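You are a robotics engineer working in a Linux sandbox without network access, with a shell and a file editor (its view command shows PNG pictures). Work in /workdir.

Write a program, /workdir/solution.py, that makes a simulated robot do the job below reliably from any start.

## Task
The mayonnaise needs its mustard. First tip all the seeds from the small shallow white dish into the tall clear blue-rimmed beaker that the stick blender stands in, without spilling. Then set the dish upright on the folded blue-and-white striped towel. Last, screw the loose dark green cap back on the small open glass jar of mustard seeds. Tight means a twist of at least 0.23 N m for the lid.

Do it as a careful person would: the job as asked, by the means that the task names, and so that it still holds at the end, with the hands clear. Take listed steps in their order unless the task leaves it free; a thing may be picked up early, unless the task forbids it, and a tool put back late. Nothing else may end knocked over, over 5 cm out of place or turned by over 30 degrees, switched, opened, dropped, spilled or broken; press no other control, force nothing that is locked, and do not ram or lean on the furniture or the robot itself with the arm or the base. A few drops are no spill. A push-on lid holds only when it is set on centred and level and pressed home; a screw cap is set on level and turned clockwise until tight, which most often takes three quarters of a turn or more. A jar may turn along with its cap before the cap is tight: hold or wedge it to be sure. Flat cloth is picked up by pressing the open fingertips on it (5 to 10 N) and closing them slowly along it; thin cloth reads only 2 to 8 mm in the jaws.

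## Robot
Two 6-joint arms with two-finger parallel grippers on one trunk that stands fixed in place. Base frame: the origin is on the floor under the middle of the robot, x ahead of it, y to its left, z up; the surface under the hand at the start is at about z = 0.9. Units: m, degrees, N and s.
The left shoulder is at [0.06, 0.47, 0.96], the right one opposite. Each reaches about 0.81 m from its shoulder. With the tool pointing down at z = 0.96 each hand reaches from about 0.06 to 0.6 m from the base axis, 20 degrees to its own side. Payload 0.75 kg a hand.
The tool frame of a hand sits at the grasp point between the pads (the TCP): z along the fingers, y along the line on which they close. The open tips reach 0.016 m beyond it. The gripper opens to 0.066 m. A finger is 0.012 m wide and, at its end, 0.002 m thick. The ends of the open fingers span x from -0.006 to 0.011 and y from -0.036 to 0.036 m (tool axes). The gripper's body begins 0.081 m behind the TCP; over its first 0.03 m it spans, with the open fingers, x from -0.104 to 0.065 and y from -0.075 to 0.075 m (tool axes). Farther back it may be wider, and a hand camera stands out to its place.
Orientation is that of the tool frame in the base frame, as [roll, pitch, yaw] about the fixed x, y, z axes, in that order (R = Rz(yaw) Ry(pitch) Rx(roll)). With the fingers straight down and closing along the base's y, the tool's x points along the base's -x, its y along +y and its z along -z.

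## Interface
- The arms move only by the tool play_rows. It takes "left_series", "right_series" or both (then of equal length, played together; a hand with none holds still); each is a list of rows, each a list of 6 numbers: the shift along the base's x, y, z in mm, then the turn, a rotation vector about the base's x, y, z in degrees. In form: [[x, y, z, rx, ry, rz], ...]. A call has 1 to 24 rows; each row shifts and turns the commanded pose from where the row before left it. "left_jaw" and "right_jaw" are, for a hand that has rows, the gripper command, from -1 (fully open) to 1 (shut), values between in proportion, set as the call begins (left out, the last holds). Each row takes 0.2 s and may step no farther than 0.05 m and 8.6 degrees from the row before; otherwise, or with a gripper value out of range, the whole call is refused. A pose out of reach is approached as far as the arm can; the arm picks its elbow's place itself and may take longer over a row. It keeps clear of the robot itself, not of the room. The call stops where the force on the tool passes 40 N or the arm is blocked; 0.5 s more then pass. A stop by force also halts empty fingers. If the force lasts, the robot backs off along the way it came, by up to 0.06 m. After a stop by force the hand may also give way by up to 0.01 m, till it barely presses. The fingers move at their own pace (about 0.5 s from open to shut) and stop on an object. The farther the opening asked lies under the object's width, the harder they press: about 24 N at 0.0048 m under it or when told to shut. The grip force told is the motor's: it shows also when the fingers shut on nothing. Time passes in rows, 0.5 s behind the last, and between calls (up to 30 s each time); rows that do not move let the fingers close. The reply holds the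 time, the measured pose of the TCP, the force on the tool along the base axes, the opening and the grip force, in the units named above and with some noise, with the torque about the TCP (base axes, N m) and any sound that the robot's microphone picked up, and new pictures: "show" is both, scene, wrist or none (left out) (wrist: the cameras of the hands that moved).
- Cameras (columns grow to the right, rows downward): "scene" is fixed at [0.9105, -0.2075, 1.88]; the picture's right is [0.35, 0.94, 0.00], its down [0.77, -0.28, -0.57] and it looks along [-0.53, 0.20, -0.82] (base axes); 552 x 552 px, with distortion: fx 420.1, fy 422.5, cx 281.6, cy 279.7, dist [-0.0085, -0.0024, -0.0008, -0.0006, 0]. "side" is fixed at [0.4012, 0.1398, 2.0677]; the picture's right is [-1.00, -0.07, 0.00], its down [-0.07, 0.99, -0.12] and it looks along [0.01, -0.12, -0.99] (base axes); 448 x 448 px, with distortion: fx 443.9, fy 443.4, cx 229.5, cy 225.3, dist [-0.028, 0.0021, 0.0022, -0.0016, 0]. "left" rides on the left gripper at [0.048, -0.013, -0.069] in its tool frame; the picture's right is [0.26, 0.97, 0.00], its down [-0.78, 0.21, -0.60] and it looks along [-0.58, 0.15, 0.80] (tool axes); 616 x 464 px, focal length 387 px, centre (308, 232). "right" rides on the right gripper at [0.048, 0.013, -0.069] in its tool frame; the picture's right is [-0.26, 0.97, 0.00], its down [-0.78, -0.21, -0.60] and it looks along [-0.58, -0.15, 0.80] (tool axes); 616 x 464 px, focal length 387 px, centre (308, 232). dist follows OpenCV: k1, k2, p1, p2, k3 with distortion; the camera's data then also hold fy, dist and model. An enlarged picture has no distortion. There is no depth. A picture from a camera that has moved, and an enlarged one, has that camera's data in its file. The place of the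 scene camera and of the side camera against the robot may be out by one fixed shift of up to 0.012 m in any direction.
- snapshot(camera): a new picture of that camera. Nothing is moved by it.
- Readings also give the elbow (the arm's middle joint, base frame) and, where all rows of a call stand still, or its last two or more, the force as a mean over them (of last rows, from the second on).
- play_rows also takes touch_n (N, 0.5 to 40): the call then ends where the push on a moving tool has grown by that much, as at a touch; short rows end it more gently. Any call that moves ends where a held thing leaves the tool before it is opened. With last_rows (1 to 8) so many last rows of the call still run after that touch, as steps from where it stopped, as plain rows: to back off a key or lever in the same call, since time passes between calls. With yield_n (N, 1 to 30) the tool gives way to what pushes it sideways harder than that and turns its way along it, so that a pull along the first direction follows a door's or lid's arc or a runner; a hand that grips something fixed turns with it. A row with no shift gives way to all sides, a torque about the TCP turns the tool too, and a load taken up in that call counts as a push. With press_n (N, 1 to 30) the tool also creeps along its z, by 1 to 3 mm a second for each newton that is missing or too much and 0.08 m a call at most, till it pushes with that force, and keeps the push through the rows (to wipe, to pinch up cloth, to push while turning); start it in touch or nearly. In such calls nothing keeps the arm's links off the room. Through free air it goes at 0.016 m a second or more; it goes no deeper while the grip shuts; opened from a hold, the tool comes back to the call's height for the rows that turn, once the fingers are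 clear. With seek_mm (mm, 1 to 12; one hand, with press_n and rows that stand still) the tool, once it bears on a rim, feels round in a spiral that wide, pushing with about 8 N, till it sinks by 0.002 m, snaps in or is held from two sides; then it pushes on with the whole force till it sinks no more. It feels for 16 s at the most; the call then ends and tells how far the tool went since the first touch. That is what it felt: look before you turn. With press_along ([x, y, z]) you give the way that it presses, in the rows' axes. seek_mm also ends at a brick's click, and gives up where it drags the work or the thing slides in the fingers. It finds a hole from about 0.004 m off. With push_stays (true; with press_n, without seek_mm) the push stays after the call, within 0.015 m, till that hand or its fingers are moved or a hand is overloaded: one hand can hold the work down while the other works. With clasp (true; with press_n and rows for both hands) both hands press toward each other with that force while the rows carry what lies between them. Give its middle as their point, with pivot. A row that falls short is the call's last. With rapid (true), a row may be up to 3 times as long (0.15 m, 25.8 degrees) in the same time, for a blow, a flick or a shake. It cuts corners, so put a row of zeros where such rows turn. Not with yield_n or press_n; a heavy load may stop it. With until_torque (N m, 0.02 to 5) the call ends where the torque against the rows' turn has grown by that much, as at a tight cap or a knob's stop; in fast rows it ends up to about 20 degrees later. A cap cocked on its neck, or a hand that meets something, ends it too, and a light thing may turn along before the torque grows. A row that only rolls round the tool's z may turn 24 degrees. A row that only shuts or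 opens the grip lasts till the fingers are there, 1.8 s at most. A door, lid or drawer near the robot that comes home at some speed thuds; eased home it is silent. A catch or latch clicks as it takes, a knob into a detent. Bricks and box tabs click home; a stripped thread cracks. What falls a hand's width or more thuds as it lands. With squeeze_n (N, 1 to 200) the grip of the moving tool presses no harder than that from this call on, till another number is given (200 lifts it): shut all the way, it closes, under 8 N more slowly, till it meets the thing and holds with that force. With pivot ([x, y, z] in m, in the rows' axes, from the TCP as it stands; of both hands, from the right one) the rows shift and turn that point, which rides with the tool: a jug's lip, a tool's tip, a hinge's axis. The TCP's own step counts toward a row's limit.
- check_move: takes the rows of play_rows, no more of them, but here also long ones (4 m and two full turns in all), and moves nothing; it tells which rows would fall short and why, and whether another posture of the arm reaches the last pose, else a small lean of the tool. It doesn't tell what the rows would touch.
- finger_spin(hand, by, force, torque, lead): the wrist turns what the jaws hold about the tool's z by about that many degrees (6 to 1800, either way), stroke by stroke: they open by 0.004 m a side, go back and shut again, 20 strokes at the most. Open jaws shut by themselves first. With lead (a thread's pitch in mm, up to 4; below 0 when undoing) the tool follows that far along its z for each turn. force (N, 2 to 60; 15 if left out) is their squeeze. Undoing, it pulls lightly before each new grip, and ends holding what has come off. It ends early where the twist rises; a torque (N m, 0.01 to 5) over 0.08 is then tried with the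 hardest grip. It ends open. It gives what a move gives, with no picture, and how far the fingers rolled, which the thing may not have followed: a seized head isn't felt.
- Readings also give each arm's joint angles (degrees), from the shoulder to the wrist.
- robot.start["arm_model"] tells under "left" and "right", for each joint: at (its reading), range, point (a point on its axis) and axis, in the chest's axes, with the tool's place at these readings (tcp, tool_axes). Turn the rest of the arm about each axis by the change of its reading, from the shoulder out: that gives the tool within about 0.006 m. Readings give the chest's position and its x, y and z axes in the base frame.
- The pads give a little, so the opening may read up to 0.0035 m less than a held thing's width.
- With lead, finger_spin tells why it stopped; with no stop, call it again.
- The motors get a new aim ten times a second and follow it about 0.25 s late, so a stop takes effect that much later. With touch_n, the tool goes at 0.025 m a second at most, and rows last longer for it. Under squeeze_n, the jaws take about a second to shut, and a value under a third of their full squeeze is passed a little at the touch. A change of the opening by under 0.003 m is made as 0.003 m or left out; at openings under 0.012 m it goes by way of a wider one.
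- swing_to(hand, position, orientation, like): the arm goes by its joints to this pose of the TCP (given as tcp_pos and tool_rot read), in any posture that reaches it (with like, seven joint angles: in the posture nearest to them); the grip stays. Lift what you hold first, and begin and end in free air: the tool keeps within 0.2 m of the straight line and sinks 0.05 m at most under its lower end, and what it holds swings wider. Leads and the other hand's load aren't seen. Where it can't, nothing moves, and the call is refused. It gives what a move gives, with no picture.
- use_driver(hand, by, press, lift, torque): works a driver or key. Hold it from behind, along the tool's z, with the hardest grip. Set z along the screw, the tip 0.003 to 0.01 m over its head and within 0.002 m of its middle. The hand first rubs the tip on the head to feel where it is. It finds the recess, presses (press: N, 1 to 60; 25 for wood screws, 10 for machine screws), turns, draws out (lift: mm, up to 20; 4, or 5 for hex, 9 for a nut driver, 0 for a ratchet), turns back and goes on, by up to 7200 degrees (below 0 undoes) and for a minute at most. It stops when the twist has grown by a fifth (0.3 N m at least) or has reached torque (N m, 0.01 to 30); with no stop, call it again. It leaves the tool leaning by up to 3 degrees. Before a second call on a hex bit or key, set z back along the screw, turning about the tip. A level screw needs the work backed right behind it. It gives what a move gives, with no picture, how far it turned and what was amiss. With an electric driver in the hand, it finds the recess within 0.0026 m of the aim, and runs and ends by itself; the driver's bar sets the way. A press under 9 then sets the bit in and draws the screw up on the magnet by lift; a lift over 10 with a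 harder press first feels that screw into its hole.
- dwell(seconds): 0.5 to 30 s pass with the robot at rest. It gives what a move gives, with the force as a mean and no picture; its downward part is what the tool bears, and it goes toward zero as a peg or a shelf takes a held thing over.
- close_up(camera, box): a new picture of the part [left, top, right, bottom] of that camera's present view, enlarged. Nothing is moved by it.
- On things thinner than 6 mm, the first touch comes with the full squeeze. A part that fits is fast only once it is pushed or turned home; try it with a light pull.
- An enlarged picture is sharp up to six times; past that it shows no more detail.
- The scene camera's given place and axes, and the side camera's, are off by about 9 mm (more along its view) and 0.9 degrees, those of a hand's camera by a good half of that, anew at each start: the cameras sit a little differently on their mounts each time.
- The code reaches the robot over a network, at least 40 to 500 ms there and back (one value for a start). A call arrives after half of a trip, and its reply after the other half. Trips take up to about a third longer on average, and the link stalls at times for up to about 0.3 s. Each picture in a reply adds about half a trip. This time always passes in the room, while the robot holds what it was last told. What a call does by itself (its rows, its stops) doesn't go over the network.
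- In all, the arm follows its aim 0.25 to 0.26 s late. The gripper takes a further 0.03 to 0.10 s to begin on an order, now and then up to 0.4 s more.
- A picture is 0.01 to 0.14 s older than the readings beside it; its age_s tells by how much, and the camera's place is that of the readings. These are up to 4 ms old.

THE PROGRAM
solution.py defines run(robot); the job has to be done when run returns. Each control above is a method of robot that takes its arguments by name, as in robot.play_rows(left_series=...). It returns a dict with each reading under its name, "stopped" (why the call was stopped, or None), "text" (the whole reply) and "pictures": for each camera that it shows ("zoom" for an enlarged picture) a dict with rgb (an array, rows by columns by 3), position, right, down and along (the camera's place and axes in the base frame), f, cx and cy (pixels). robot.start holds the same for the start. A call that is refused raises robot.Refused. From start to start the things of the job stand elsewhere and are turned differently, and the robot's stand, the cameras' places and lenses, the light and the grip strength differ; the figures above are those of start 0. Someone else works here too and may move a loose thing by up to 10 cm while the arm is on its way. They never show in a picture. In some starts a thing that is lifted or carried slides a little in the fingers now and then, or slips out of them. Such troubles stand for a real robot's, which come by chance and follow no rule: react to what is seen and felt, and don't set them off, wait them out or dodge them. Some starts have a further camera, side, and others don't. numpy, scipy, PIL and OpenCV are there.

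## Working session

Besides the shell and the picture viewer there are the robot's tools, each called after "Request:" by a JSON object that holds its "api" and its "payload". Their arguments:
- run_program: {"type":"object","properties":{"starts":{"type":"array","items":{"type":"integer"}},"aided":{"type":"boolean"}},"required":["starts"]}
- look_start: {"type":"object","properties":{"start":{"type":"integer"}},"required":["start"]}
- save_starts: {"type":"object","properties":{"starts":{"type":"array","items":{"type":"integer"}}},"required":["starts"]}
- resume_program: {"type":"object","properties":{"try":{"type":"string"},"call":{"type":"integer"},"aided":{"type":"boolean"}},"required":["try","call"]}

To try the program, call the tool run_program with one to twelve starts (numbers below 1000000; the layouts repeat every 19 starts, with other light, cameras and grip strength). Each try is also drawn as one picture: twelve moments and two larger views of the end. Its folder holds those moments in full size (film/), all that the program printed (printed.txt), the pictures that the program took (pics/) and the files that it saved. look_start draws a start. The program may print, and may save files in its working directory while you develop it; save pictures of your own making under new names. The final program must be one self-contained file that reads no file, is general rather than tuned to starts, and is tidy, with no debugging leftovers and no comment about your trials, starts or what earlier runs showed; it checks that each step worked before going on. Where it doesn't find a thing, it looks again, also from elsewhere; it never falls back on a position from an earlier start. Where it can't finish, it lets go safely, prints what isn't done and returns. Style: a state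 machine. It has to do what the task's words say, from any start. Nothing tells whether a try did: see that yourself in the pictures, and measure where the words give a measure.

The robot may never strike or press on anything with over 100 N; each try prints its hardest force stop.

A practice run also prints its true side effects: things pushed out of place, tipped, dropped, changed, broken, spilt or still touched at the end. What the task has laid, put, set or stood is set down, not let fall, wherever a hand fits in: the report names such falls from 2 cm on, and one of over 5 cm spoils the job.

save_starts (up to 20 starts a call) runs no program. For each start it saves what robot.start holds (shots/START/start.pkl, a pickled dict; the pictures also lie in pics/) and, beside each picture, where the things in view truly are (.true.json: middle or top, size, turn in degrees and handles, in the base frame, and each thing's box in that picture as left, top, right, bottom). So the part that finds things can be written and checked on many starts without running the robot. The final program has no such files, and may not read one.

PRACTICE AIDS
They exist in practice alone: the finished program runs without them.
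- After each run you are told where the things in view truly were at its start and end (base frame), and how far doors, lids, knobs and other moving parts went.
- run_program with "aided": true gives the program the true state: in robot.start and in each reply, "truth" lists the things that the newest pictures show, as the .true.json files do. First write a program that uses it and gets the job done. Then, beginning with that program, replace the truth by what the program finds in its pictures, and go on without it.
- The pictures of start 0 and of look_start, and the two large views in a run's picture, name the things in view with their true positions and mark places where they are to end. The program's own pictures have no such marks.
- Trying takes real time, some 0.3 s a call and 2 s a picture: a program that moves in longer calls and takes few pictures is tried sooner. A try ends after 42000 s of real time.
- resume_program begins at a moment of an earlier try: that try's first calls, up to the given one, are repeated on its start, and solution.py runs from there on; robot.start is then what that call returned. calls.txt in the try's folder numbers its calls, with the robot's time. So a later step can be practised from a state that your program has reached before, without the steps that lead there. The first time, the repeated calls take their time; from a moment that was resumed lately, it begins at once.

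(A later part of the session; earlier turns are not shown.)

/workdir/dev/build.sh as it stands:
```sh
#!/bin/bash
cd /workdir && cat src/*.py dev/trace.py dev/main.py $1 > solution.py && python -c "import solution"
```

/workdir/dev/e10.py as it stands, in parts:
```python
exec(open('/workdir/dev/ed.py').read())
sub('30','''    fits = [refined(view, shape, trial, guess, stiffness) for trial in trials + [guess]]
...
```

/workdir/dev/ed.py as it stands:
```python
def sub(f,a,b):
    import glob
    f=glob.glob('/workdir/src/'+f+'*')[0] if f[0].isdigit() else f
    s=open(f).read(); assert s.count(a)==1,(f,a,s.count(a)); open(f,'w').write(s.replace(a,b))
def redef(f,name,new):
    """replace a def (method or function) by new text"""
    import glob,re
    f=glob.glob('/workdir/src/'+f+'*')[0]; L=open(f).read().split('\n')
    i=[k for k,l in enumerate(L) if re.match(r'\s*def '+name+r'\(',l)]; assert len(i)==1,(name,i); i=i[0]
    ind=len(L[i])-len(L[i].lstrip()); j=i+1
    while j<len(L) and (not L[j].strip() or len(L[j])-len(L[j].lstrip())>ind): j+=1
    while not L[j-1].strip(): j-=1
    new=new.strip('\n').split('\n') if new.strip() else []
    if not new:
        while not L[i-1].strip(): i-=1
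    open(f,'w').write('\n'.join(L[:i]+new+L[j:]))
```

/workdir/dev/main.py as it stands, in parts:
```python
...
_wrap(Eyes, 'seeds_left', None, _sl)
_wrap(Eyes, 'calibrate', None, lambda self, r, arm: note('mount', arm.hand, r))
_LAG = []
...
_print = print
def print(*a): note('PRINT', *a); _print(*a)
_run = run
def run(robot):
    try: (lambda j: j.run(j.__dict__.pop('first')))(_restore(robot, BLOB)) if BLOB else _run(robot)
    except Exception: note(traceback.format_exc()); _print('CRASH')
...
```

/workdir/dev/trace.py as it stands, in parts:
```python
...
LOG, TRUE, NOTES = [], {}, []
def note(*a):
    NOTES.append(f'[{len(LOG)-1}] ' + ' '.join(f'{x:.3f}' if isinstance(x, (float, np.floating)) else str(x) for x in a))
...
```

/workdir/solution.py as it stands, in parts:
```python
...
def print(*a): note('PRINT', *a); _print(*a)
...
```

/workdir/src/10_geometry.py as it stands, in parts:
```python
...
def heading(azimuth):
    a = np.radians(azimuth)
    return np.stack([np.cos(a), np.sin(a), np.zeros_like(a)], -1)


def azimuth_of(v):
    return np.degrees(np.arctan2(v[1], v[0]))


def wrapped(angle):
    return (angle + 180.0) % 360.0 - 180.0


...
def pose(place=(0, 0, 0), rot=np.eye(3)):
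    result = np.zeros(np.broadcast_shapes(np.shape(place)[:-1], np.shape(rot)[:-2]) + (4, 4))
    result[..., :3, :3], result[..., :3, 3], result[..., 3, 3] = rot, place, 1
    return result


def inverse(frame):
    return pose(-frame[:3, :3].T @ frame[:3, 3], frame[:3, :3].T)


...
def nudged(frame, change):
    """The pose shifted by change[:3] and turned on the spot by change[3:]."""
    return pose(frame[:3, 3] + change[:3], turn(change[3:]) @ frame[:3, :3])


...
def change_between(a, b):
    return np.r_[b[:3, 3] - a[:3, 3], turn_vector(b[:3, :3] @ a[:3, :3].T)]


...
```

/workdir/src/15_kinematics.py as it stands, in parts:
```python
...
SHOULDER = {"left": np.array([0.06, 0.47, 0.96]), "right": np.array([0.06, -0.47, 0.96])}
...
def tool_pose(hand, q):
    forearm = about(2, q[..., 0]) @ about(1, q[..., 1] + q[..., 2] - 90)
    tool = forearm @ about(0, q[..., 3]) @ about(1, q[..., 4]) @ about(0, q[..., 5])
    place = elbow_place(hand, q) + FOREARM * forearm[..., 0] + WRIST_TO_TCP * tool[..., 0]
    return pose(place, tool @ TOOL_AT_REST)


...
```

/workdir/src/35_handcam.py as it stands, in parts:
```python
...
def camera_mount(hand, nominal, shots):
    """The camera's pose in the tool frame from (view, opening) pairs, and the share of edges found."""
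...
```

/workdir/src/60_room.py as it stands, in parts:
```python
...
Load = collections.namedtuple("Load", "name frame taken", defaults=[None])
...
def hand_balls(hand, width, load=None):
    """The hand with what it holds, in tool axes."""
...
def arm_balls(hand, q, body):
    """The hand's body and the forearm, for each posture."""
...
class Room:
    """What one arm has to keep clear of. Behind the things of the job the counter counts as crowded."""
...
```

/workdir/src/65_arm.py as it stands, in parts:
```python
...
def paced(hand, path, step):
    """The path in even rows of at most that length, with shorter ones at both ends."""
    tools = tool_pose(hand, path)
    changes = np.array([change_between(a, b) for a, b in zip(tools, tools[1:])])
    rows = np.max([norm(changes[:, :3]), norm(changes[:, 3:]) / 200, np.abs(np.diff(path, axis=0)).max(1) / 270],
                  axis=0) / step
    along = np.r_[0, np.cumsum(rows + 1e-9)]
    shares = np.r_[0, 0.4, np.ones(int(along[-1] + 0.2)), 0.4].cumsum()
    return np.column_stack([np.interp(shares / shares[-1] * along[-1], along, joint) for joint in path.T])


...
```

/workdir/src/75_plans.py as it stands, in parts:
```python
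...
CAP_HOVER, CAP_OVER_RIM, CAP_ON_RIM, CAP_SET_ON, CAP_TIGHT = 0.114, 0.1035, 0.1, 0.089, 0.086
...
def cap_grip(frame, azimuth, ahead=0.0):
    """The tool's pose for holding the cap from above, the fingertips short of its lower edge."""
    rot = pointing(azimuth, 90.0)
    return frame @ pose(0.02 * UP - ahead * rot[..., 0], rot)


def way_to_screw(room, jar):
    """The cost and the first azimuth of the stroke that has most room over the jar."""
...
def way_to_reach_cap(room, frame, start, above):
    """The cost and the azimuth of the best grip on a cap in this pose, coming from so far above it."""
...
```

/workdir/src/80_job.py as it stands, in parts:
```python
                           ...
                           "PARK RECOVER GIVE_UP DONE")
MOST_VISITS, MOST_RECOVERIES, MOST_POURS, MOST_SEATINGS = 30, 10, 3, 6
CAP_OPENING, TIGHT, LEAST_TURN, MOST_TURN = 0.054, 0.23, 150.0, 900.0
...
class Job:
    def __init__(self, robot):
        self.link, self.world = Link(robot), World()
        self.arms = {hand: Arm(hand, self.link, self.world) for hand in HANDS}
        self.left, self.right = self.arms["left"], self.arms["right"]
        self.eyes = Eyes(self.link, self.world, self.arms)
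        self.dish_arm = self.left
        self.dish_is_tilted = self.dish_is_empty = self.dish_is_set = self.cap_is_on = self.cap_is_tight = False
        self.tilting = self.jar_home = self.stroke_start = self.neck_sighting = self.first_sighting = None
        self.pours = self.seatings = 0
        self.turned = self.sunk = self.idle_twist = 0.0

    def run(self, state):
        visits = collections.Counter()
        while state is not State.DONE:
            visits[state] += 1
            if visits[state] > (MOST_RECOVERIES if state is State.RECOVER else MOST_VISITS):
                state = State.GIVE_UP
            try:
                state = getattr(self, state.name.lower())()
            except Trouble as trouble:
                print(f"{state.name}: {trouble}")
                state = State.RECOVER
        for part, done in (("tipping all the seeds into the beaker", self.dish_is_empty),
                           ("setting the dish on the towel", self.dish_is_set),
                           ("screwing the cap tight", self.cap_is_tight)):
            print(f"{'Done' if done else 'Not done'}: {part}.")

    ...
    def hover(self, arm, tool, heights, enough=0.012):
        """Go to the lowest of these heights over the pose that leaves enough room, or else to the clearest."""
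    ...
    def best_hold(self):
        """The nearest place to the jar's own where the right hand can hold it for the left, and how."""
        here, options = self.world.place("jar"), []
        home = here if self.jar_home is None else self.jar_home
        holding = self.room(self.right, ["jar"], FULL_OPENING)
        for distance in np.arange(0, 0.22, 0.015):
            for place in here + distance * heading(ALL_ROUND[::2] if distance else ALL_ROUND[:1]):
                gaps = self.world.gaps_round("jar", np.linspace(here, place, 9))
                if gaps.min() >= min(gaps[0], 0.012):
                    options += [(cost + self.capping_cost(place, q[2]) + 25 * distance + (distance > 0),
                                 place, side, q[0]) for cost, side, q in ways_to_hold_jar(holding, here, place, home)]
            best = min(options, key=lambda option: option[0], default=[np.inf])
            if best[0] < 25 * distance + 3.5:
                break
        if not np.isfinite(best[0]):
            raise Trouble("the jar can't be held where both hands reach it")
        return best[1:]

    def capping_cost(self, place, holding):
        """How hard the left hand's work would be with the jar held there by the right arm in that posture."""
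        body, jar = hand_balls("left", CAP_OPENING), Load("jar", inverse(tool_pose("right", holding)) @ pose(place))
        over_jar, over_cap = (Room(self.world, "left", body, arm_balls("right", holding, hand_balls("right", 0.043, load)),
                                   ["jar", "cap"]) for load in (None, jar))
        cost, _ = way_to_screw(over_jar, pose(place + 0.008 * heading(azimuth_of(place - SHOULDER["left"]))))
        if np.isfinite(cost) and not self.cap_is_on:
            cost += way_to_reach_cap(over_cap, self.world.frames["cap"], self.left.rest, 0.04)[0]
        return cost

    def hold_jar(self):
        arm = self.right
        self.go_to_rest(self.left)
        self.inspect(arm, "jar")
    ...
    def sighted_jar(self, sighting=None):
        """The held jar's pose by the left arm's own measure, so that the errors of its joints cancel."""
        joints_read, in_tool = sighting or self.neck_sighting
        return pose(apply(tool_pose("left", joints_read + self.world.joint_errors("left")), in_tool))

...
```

View /workdir/dev/m.png

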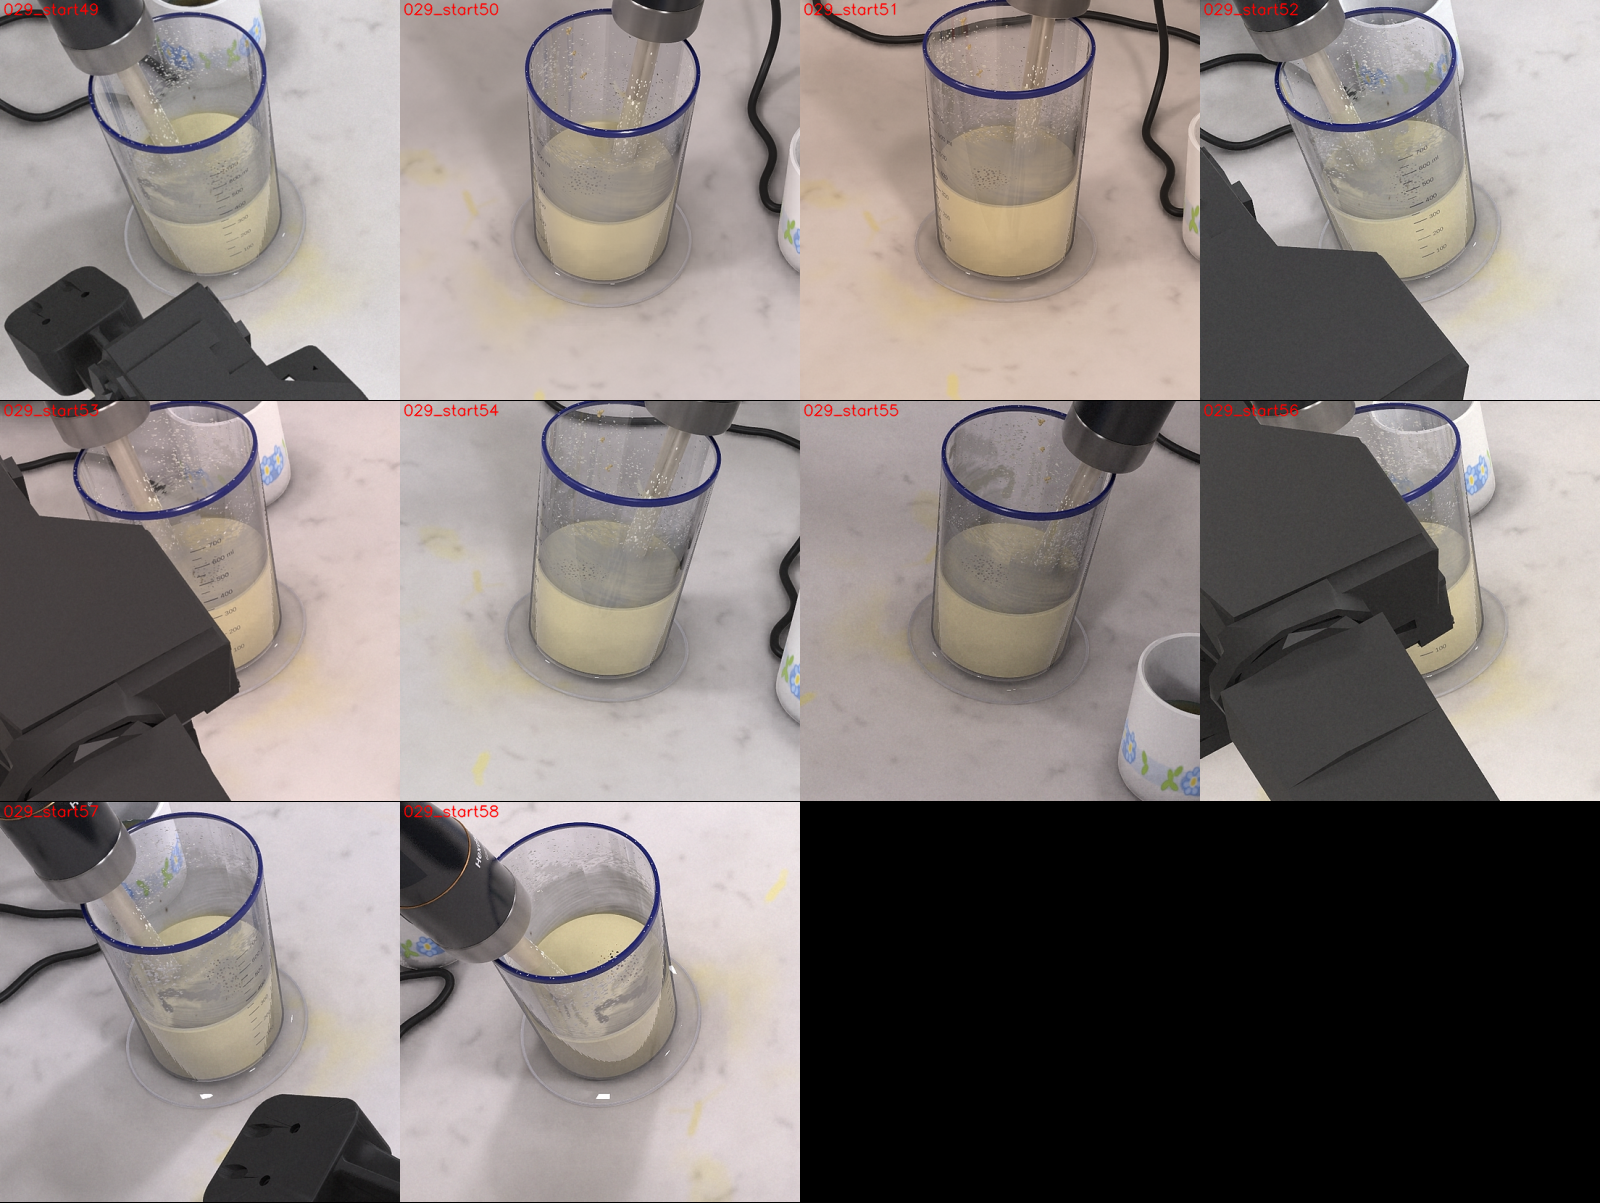

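```bash
cd /workdir; dev/build.sh; python -c "import ast;ast.parse(open('/workdir/solution.py').read());print('ok')"; grep -c BLOB= solution.py
```

```text
ok
0
```

```bash
cd /workdir; cat > dev/lint.py <<'E'
import ast,re,glob,collections
src=''.join(open(f).read() for f in sorted(glob.glob('/workdir/src/*.py')))
for f in sorted(glob.glob('/workdir/src/*.py')):
    for i,l in enumerate(open(f),1):
        if len(l.rstrip('\n'))>120: print('long',f[13:],i,l.rstrip())
        if l.rstrip('\n')!=l.rstrip(): print('trail',f,i)
t=ast.parse(src); loads=collections.Counter(); stores=collections.Counter()
for n in ast.walk(t):
    if isinstance(n,ast.Name): (loads if isinstance(n.ctx,ast.Load) else stores)[n.id]+=1
    elif isinstance(n,ast.Attribute): (loads if isinstance(n.ctx,ast.Load) else stores)[n.attr]+=1
    elif isinstance(n,(ast.FunctionDef,ast.ClassDef)): stores[n.name]+=1
    elif isinstance(n,ast.alias): stores[n.asname or n.name]+=1
print('unused',[k for k in stores if not loads[k] and k.upper() not in src.split('State = enum.Enum')[1][:400]])
for fn in ast.walk(t):
    if isinstance(fn,ast.FunctionDef):
        l={n.id for n in ast.walk(fn) if isinstance(n,ast.Name) and isinstance(n.ctx,ast.Load)}
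        s={n.id for n in ast.walk(fn) if isinstance(n,ast.Name) and isinstance(n.ctx,ast.Store)}|{a.arg for a in fn.args.args}
        u=s-l-{'_','self'}
        if u: print('local',fn.name,u)
import builtins
args={a.arg for n in ast.walk(t) if isinstance(n,ast.arguments) for a in n.args+n.kwonlyargs+[x for x in (n.vararg,n.kwarg) if x]}
exc={n.name for n in ast.walk(t) if isinstance(n,ast.ExceptHandler)}
print('undefined',{n.id for n in ast.walk(t) if isinstance(n,ast.Name) and isinstance(n.ctx,ast.Load)}-set(stores)-args-exc-set(dir(builtins)))
print(len(src.splitlines()),'lines')
E
python dev/lint.py; wc -l src/*; sed -n 1,40p src/10_geometry.py
```

```text
long 65_arm.py 112         rows = [(change_between(a, b) * [1000, 1000, 1000, 1, 1, 1]).round(4).tolist() for a, b in zip(tools, tools[1:])]
long 80_job.py 359         over_jar, over_cap = (Room(self.world, "left", body, arm_balls("right", holding, hand_balls("right", 0.043, load)),
long 80_job.py 468         self.hover(arm, cap_grip(self.sighted_jar(), self.stroke_start), CAP_HOVER + np.arange(0.002, 0.02, 0.006), 0.005)
unused ['wrapped', '__init__']
undefined set()
2214 lines
   109 src/10_geometry.py
    97 src/15_kinematics.py
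   101 src/20_view.py
   242 src/30_outline.py
    57 src/35_handcam.py
   148 src/40_finders.py
   136 src/50_world.py
    96 src/60_room.py
   215 src/65_arm.py
   183 src/70_eyes.py
   170 src/75_plans.py
   660 src/80_job.py
  2214 total
import collections
import contextlib
import enum
import itertools

import cv2
import numpy as np
from scipy.ndimage import gaussian_filter1d
from scipy.optimize import least_squares
from scipy.spatial.transform import Rotation

# --------------------------------------------------------------------------------------
# Geometry. A pose is a 4 x 4 matrix; lengths are in metres and angles in degrees.
# --------------------------------------------------------------------------------------

X, Y, UP = np.eye(3)
COUNTER_Z = 0.9


def norm(v):
    return np.linalg.norm(v, axis=-1)


def unit(v):
    v = np.asarray(v, float)
    return v / np.maximum(norm(v), 1e-12)[..., None]


def heading(azimuth):
    a = np.radians(azimuth)
    return np.stack([np.cos(a), np.sin(a), np.zeros_like(a)], -1)


def azimuth_of(v):
    return np.degrees(np.arctan2(v[1], v[0]))


def wrapped(angle):
    return (angle + 180.0) % 360.0 - 180.0
```

```bash
cd /workdir; cat src/35_handcam.py src/60_room.py; grep -n "#" src/*.py | grep -v "# ---" | cut -c1-170; cat dev/trace.py | head -30; grep -n "camera_mount" dev/*.py | cut -c1-120
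```

```text
# --------------------------------------------------------------------------------------
# The hand cameras' true places on the tools, from the fingers' outlines
# --------------------------------------------------------------------------------------

# Corners along a finger's outline, in tool axes, with y counted outward from the jaw's face.
FINGER_OUTLINE = np.array([[12.65, 9.87, -4.0], [8.98, 0.31, 15.76], [-0.95, -0.12, 14.7],
                           [-13.35, 3.28, -20.0]]) / 1000
FINGER_REACH = {"left": 0.0011, "right": -0.0011}


def finger_outline(hand, side, width):
    return (FINGER_OUTLINE + [0, width / 2, FINGER_REACH[hand]]) * [1, side, 1]


def hide_fingers(view, hand, tool, width):
    for side in (-1, 1):
        back, tip, heel, inner = view.project(apply(tool, finger_outline(hand, side, width)))
        outward, downward = 900 * unit(back - tip), 900 * unit(inner - heel)
        view.hide([tip + outward, tip, heel, heel + downward, heel + downward + outward])


def camera_mount(hand, nominal, shots):
    """The camera's pose in the tool frame from (view, opening) pairs, and the share of edges found."""
    spread = np.array([0.003, 0.003, 0.004, 0.3, 0.3, 0.3])
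    shares = [np.linspace(0.08, 0.92, 14), np.linspace(0.25, 0.75, 6), np.linspace(0.08, 0.92, 20)]

    def outline(view, width, change):
        view.frame = nudged(nominal, change)
        pixels, normals = [], []
        for side in (-1, 1):
            corners = view.project(finger_outline(hand, side, width))
            for a, b, share in zip(corners, corners[1:], shares):
                pixels.append(a + share[:, None] * (b - a))
                normals.append(np.tile(unit(b - a)[::-1] * [-side, side], (len(share), 1)))
        return np.vstack(pixels), np.vstack(normals)

    change = np.zeros(6)
    for reach in (55, 25, 8, 3):
        offsets, edges = np.arange(-reach, reach + 0.1, 0.5), []
        for view, width in shots:
            pixels, normals = outline(view, width, change)
            grey = across(blurred(view.grey, 0.8), pixels, normals, offsets)
            found, strength = peaks(np.gradient(grey, axis=1), offsets)
            edges.append((pixels + normals * found[:, None], strength > 0.035))

        def misses(scaled):
            result = [scaled]
            for (view, width), (targets, clear) in zip(shots, edges):
                pixels, normals = outline(view, width, scaled * spread)
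                result.append(np.sum((pixels - targets) * normals, axis=1)[clear] / 0.5)
            return np.concatenate(result)

        solution = least_squares(misses, change / spread, loss="cauchy", f_scale=max(3, reach / 2))
        change = solution.x * spread
    return nudged(nominal, change), np.sum(np.abs(solution.fun[6:]) < 2) / (80 * len(shots))


# --------------------------------------------------------------------------------------
# Clearance. Bodies are sets of balls, each a row of x, y, z and radius.
# --------------------------------------------------------------------------------------

# A finger in tool axes, with y counted outward from the jaw's face.
FINGER_BALLS = np.array([(4, 3, 11, 6), (3, 5, -3, 10), (1, 10, -23, 16), (0, 16, -46, 22), (0, 16, -66, 23)]) / 1000
PALM_BALLS = np.array([(x, y, -101, 22) for x in (-15, 15) for y in (-55, -20, 20, 55)]
                      + [(x, y, z, 15) for x, z in ((-96, -111), (-78, -119)) for y in (-10, 10)]
                      + [(-50, 0, -130, 24), (0, 0, -140, 35), (0, 0, -190, 38)]) / 1000
CAMERA_BALL = {"left": (0.052, -0.014, -0.075, 0.016), "right": (0.052, 0.014, -0.075, 0.016)}
CLUTTER_HEIGHT = 0.12

# A held thing, with its pose in the tool frame as last seen and as it was taken.
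Load = collections.namedtuple("Load", "name frame taken", defaults=[None])


def balls(centres, radius):
    return np.concatenate([centres, np.broadcast_to(radius, centres.shape[:-1])[..., None]], -1)


LOAD_BALLS = {"dish": np.vstack([balls(ring(0.035, 0.022, 16), 0.009), balls(ring(0.02, 0.009, 8), 0.01)]),
              "jar": balls(np.outer([0.022, 0.05, 0.082], UP), 0.023),
              "cap": balls(ring(0.01, 0.009, 6), 0.01)}


def hand_balls(hand, width, load=None):
    """The hand with what it holds, in tool axes."""
    finger = FINGER_BALLS + [0, width / 2, 0, 0]
    parts = [finger, finger * [1, -1, 1, 1], PALM_BALLS, CAMERA_BALL[hand]]
    if load is not None:
        parts.append(balls(apply(load.frame, LOAD_BALLS[load.name][:, :3]), LOAD_BALLS[load.name][:, 3]))
    return np.vstack(parts)


def arm_balls(hand, q, body):
    """The hand's body and the forearm, for each posture."""
    tool, elbow = tool_pose(hand, q), elbow_place(hand, q)[..., None, :]
    centres = body[:, :3] @ tool[..., :3, :3].swapaxes(-1, -2) + tool[..., None, :3, 3]
    wrist = tool[..., None, :3, 3] - WRIST_TO_TCP * tool[..., None, :3, 2]
    forearm = elbow + np.linspace(0, 0.85, 7)[:, None] * (wrist - elbow)
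    return np.concatenate([balls(centres, body[:, 3]), balls(forearm, 0.04)], -2)


class Room:
    """What one arm has to keep clear of. Behind the things of the job the counter counts as crowded."""

    def __init__(self, world, hand, body, other_arm, ignore=()):
        self.hand, self.body, self.floor, self.back = hand, body, world.counter_z, world.free_depth
        standing = {name: (*world.place(name)[:2], *FOOTPRINT[name]) for name in world.frames}
        self.posts = np.array([post for name, post in standing.items() if name not in ignore]).reshape(-1, 4)
        self.balls = other_arm
        if "beaker" in standing:
            self.balls = np.vstack([other_arm, balls(*blender_spheres(world.place("beaker"), world.blender_azimuth))])

    def clearance(self, q):
        """The smallest gap round the arm in each posture. The counter's height is known best."""
        mine = arm_balls(self.hand, q, self.body)
        height = mine[..., 2] - self.floor
        gaps = np.minimum(height + 0.008, self._gap(self.back - mine[..., 0], height - CLUTTER_HEIGHT))
        for x, y, radius, top in self.posts:
            gaps = np.minimum(gaps, self._gap(np.hypot(mine[..., 0] - x, mine[..., 1] - y) - radius, height - top))
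        for ball in self.balls:
            gaps = np.minimum(gaps, norm(mine[..., :3] - ball[:3]) - ball[3])
        return (gaps - mine[..., 3]).min(-1)

    def cost(self, q, least=0.006):
        """Strain and nearness for each posture; infinite where it is out of reach or too near."""
        cost = strain(q)
        reached = np.isfinite(cost)
        gap = self.clearance(q[reached])
        cost[reached] += np.where(gap > least, 4 * np.exp((least - gap) / 0.008), np.inf)
        return cost

    def route(self, start, goal):
        """A way through free air by the joints, raised as far as needed; None if there is none."""
        ends = self.clearance(np.array([start, goal]))
        best, best_gap = None, -0.012
        for rise, fall in sorted(itertools.product((0, 7, 14, 24, 36), repeat=2), key=sum):
            over = [start - rise * LOWER, goal - fall * LOWER]
            path = np.vstack([joint_line(a, b) for a, b in zip([start] + over, over + [goal]) if np.any(a != b)]
                             or [goal])
            tips = tool_pose(self.hand, path)[:, :3, 3]
            along = np.r_[0, np.cumsum(norm(np.diff(tips, axis=0)))]
            wanted = np.minimum(np.minimum(ends[0] + 0.15 * along, ends[1] + 0.15 * (along[-1] - along)), 0.035)
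            gap = (self.clearance(path) - wanted).min()
            if gap > -0.003:
                return path
            if gap > best_gap:
                best, best_gap = path, gap
        return best

    @staticmethod
    def _gap(beside, above):
        return np.hypot(np.maximum(beside, 0), np.maximum(above, 0)) + np.minimum(np.maximum(beside, above), 0)


src/10_geometry.py:13:# Geometry. A pose is a 4 x 4 matrix; lengths are in metres and angles in degrees.
src/15_kinematics.py:2:# Kinematics. Joints: waist, shoulder, elbow, forearm roll, wrist pitch, tool roll.
src/15_kinematics.py:11:# The joints' ranges, less a reserve. With a straighter elbow the joints' friction alone would read as a force stop.
src/20_view.py:2:# Pictures
src/30_outline.py:2:# Outline fitting: the pose of a round thing of known size from one picture
src/30_outline.py:7:    OUTER = 0       # the outermost edge of any colour
src/30_outline.py:8:    TEAL = 1        # dark green inside
src/30_outline.py:9:    AMBER = 2       # mustard-coloured inside
src/30_outline.py:10:    BRIGHTER = 3    # brighter outside than inside
src/30_outline.py:11:    DARKER = 4      # darker outside than inside
src/30_outline.py:12:    BLUE_LINE = 5   # a thin blue line
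src/30_outline.py:163:        # An outline that cuts through the jar's filling has taken the label's edge for the jar's.
src/35_handcam.py:2:# The hand cameras' true places on the tools, from the fingers' outlines
src/35_handcam.py:5:# Corners along a finger's outline, in tool axes, with y counted outward from the jaw's face.
src/40_finders.py:2:# Finding things by their colours, on a plan of the counter drawn from one picture
src/40_finders.py:8:# The blender leans out over the beaker's rim: (distance from the beaker's axis, height, radius).
src/40_finders.py:32:# The telltale patch of each thing: (its height, radii that it fills, radii that it leaves bare).
src/50_world.py:2:# What is known: one Kalman filter over the joints' and cameras' errors and the things' places
src/50_world.py:6:# The radius and the height that each thing takes up.
src/50_world.py:29:            # However the joints err, the fingertips lie within some millimetres of their reading.
src/60_room.py:2:# Clearance. Bodies are sets of balls, each a row of x, y, z and radius.
src/60_room.py:5:# A finger in tool axes, with y counted outward from the jaw's face.
src/60_room.py:13:# A held thing, with its pose in the tool frame as last seen and as it was taken.
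src/65_arm.py:2:# Moving an arm. Paths are planned in the joints, so that their friction can be made up for.
src/65_arm.py:5:SLACK = np.array([0.12, 0.82, 0.30, 0.10, 0.13, 0.08])    # how far a joint trails its aim
src/65_arm.py:6:JITTER = np.array([0.07, 0.09, 0.12, 0.2, 0.15, 0.25])    # errors too small to be corrected
src/65_arm.py:8:MOST_PUSH = 0.02    # how far the aim may get ahead of a hand that is held back
src/70_eyes.py:2:# Looking
src/70_eyes.py:7:PLAY = {"dish": (0.002, 3.0), "cap": (0.001, 1.5)}    # how far a held thing may sit and lean toward a finger
src/70_eyes.py:75:            # The arm may err instead; a fixed camera can tell.
src/70_eyes.py:124:            # The dish may also have tipped. If it has prised the fingers apart, it has tipped far.
src/75_plans.py:2:# Plans: choices of posture, weighed by strain, nearness to things and the way there
src/75_plans.py:7:WALL_WIDTH = (0.006, 0.0125)    # how far the dish's curved wall keeps the fingers apart in a firm pinch
src/75_plans.py:9:# The cap's lower edge above the jar's foot.
src/75_plans.py:64:    # While no seed can leave yet, the dish stays back, where the arm reaches more easily.
src/80_job.py:2:# The job, as a state machine. Each state is a method that returns the next state.
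src/80_job.py:11:SQUEEZE = {"dish": 13, "jar": FULL_SQUEEZE, "cap": FULL_SQUEEZE}    # a dish that shifts in a hard grip flings its seeds

# ---- development tracing (not part of the final program) ----
import pickle, time, traceback
np.set_printoptions(precision=4, suppress=True, linewidth=200)
NAMES = dict(dish='dish of mustard seeds', jar='mustard seed jar', cap='lid', beaker='blending beaker', towel='folded tea towel')
LOG, TRUE, NOTES = [], {}, []
def note(*a):
    NOTES.append(f'[{len(LOG)-1}] ' + ' '.join(f'{x:.3f}' if isinstance(x, (float, np.floating)) else str(x) for x in a))
def _truth(r):
    t = r.get('truth')
    if t:
        if isinstance(t, dict):
            t = t.get('things') or [x for v in t.values() for x in (v['things'] if isinstance(v, dict) else v)]
        for x in t:
            for k, n in NAMES.items():
                if x['name'] == n: TRUE[k] = x
_init = Link.__init__
def _i(self, robot):
    _init(self, robot); LOG.append(['start', {}, robot.start, {}]); _truth(robot.start)
Link.__init__ = _i
_call = Link.call
def _c(self, control, **k):
    r = _call(self, control, **k); LOG.append([control, k, r, {}]); _truth(r)
    if r.get('stopped'): note('STOPPED', control, r['stopped'])
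    for line in r['text'].split('\n'):
        if 'sound' in line or 'heard' in line: note('SOUND', line)
    return r
Link.call = _c
def finish():
    for e in LOG:
dev/e5.py:15:    w.mount['left'],sh=camera_mount('left',nom,[(View(pic),L.width)]); note('mount',sh)
dev/e6.py:15:    w.mount['left'],sh=camera_mount('left',nom,[(View(pic),L.width)]); note('mount',sh)
dev/last_good.py:555:def camera_mount(hand, nominal, shots):
dev/last_good.py:1193:        mount, share = camera_mount(arm.hand, self.nominal[arm.hand], shots)
dev/lib.py:18:    return camera_mount(h,nom,sh)
```

```bash
cd /workdir; grep -h "] mount" runs/0[12]*/notes.txt | awk '{print $4}' | sort -n | sed -n '1,4p;$p' | tr '\n' ' '; python - <<'E'
exec(open('dev/ed.py').read())
redef('10','wrapped','')
s=open('dev/trace.py').read(); open('dev/trace.py','w').write(s.replace("LOG, TRUE, NOTES =","def wrapped(a): return (a + 180.0) % 360.0 - 180.0\nLOG, TRUE, NOTES ="))
sub('10','import collections\n','''"""Tip the seeds into the beaker, set the dish on the towel and screw the cap on the jar.

The job is the state machine at the end of this file. The parts before it find the things by their colours and
outlines, keep track of their places and of the robot's own errors, and plan and play the arms' moves.
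"""

import collections
''')
sub('35','''from (view, opening) pairs, and the share of edges found."""''','''from (view, opening) pairs; the nominal one if the fingers don't show."""''')
sub('35','''    return nudged(nominal, change), np.sum(np.abs(solution.fun[6:]) < 2) / (80 * len(shots))
''','''    matched = np.sum(np.abs(solution.fun[6:]) < 2)
    return nudged(nominal, change) if matched > 20 * len(shots) else nominal
''')
sub('70','''        mount, share = camera_mount(arm.hand, self.nominal[arm.hand], shots)
        self.world.mount[arm.hand] = mount
        return share
''','''        self.world.mount[arm.hand] = camera_mount(arm.hand, self.nominal[arm.hand], shots)
''')
sub('65','''        rows = [(change_between(a, b) * [1000, 1000, 1000, 1, 1, 1]).round(4).tolist() for a, b in zip(tools, tools[1:])]
''','''        changes = np.array([change_between(a, b) for a, b in zip(tools, tools[1:])])
        rows = (changes * [1000, 1000, 1000, 1, 1, 1]).round(4).tolist()
''')
redef('80','capping_cost','''
    def capping_cost(self, place, holding):
        """How hard the left hand's work would be with the jar held there by the right arm in that posture."""
        def room(load):
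            right_arm = arm_balls("right", holding, hand_balls("right", 0.043, load))
            return Room(self.world, "left", hand_balls("left", CAP_OPENING), right_arm, ["jar", "cap"])

        cost, _ = way_to_screw(room(None), pose(place + 0.008 * heading(azimuth_of(place - SHOULDER["left"]))))
        if np.isfinite(cost) and not self.cap_is_on:
            jar = Load("jar", inverse(tool_pose("right", holding)) @ pose(place))
            cost += way_to_reach_cap(room(jar), self.world.frames["cap"], self.left.rest, 0.04)[0]
        return cost
''')
sub('80','''        arm = self.left
        self.hover(arm, cap_grip(self.sighted_jar(), self.stroke_start), CAP_HOVER + np.arange(0.002, 0.02, 0.006), 0.005)
''','''        arm, heights = self.left, CAP_HOVER + np.arange(0.002, 0.02, 0.006)
        self.hover(arm, cap_grip(self.sighted_jar(), self.stroke_start), heights, 0.005)
''')
sub('80','''            except Trouble as trouble:
                print(f"{state.name}: {trouble}")''','''            except MISHAPS as trouble:
                print(f"{state.name}: {trouble}")''')
sub('80','''            except Trouble as trouble:
                print(f"GIVE_UP''','''            except MISHAPS as trouble:
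                print(f"GIVE_UP''')
sub('80','''MOST_VISITS, MOST''','''MISHAPS = (Trouble, ValueError, IndexError, cv2.error)    # a step that fails, or a picture that no fit can read
MOST_VISITS, MOST''')
s=open('dev/main.py').read(); s=s.replace("note('mount', arm.hand, r)","note('mount', arm.hand, change_between(self.nominal[arm.hand], self.world.mount[arm.hand]))")
s=s.replace("def print(*a): note('PRINT', *a); _print(*a)","def print(*a):\n    note('PRINT', *a); _print(*a)\n    import sys\n    if sys.exc_info()[1] is not None and not isinstance(sys.exc_info()[1], Trouble): note(traceback.format_exc())")
open('dev/main.py','w').write(s)
E
python dev/lint.py; dev/build.sh; python -c "import solution; print('ok')"; cp -r src dev/src_033
```

```text
0.975 0.975 0.981 0.981 1.000 unused ['__init__']
undefined set()
2219 lines
ok
```

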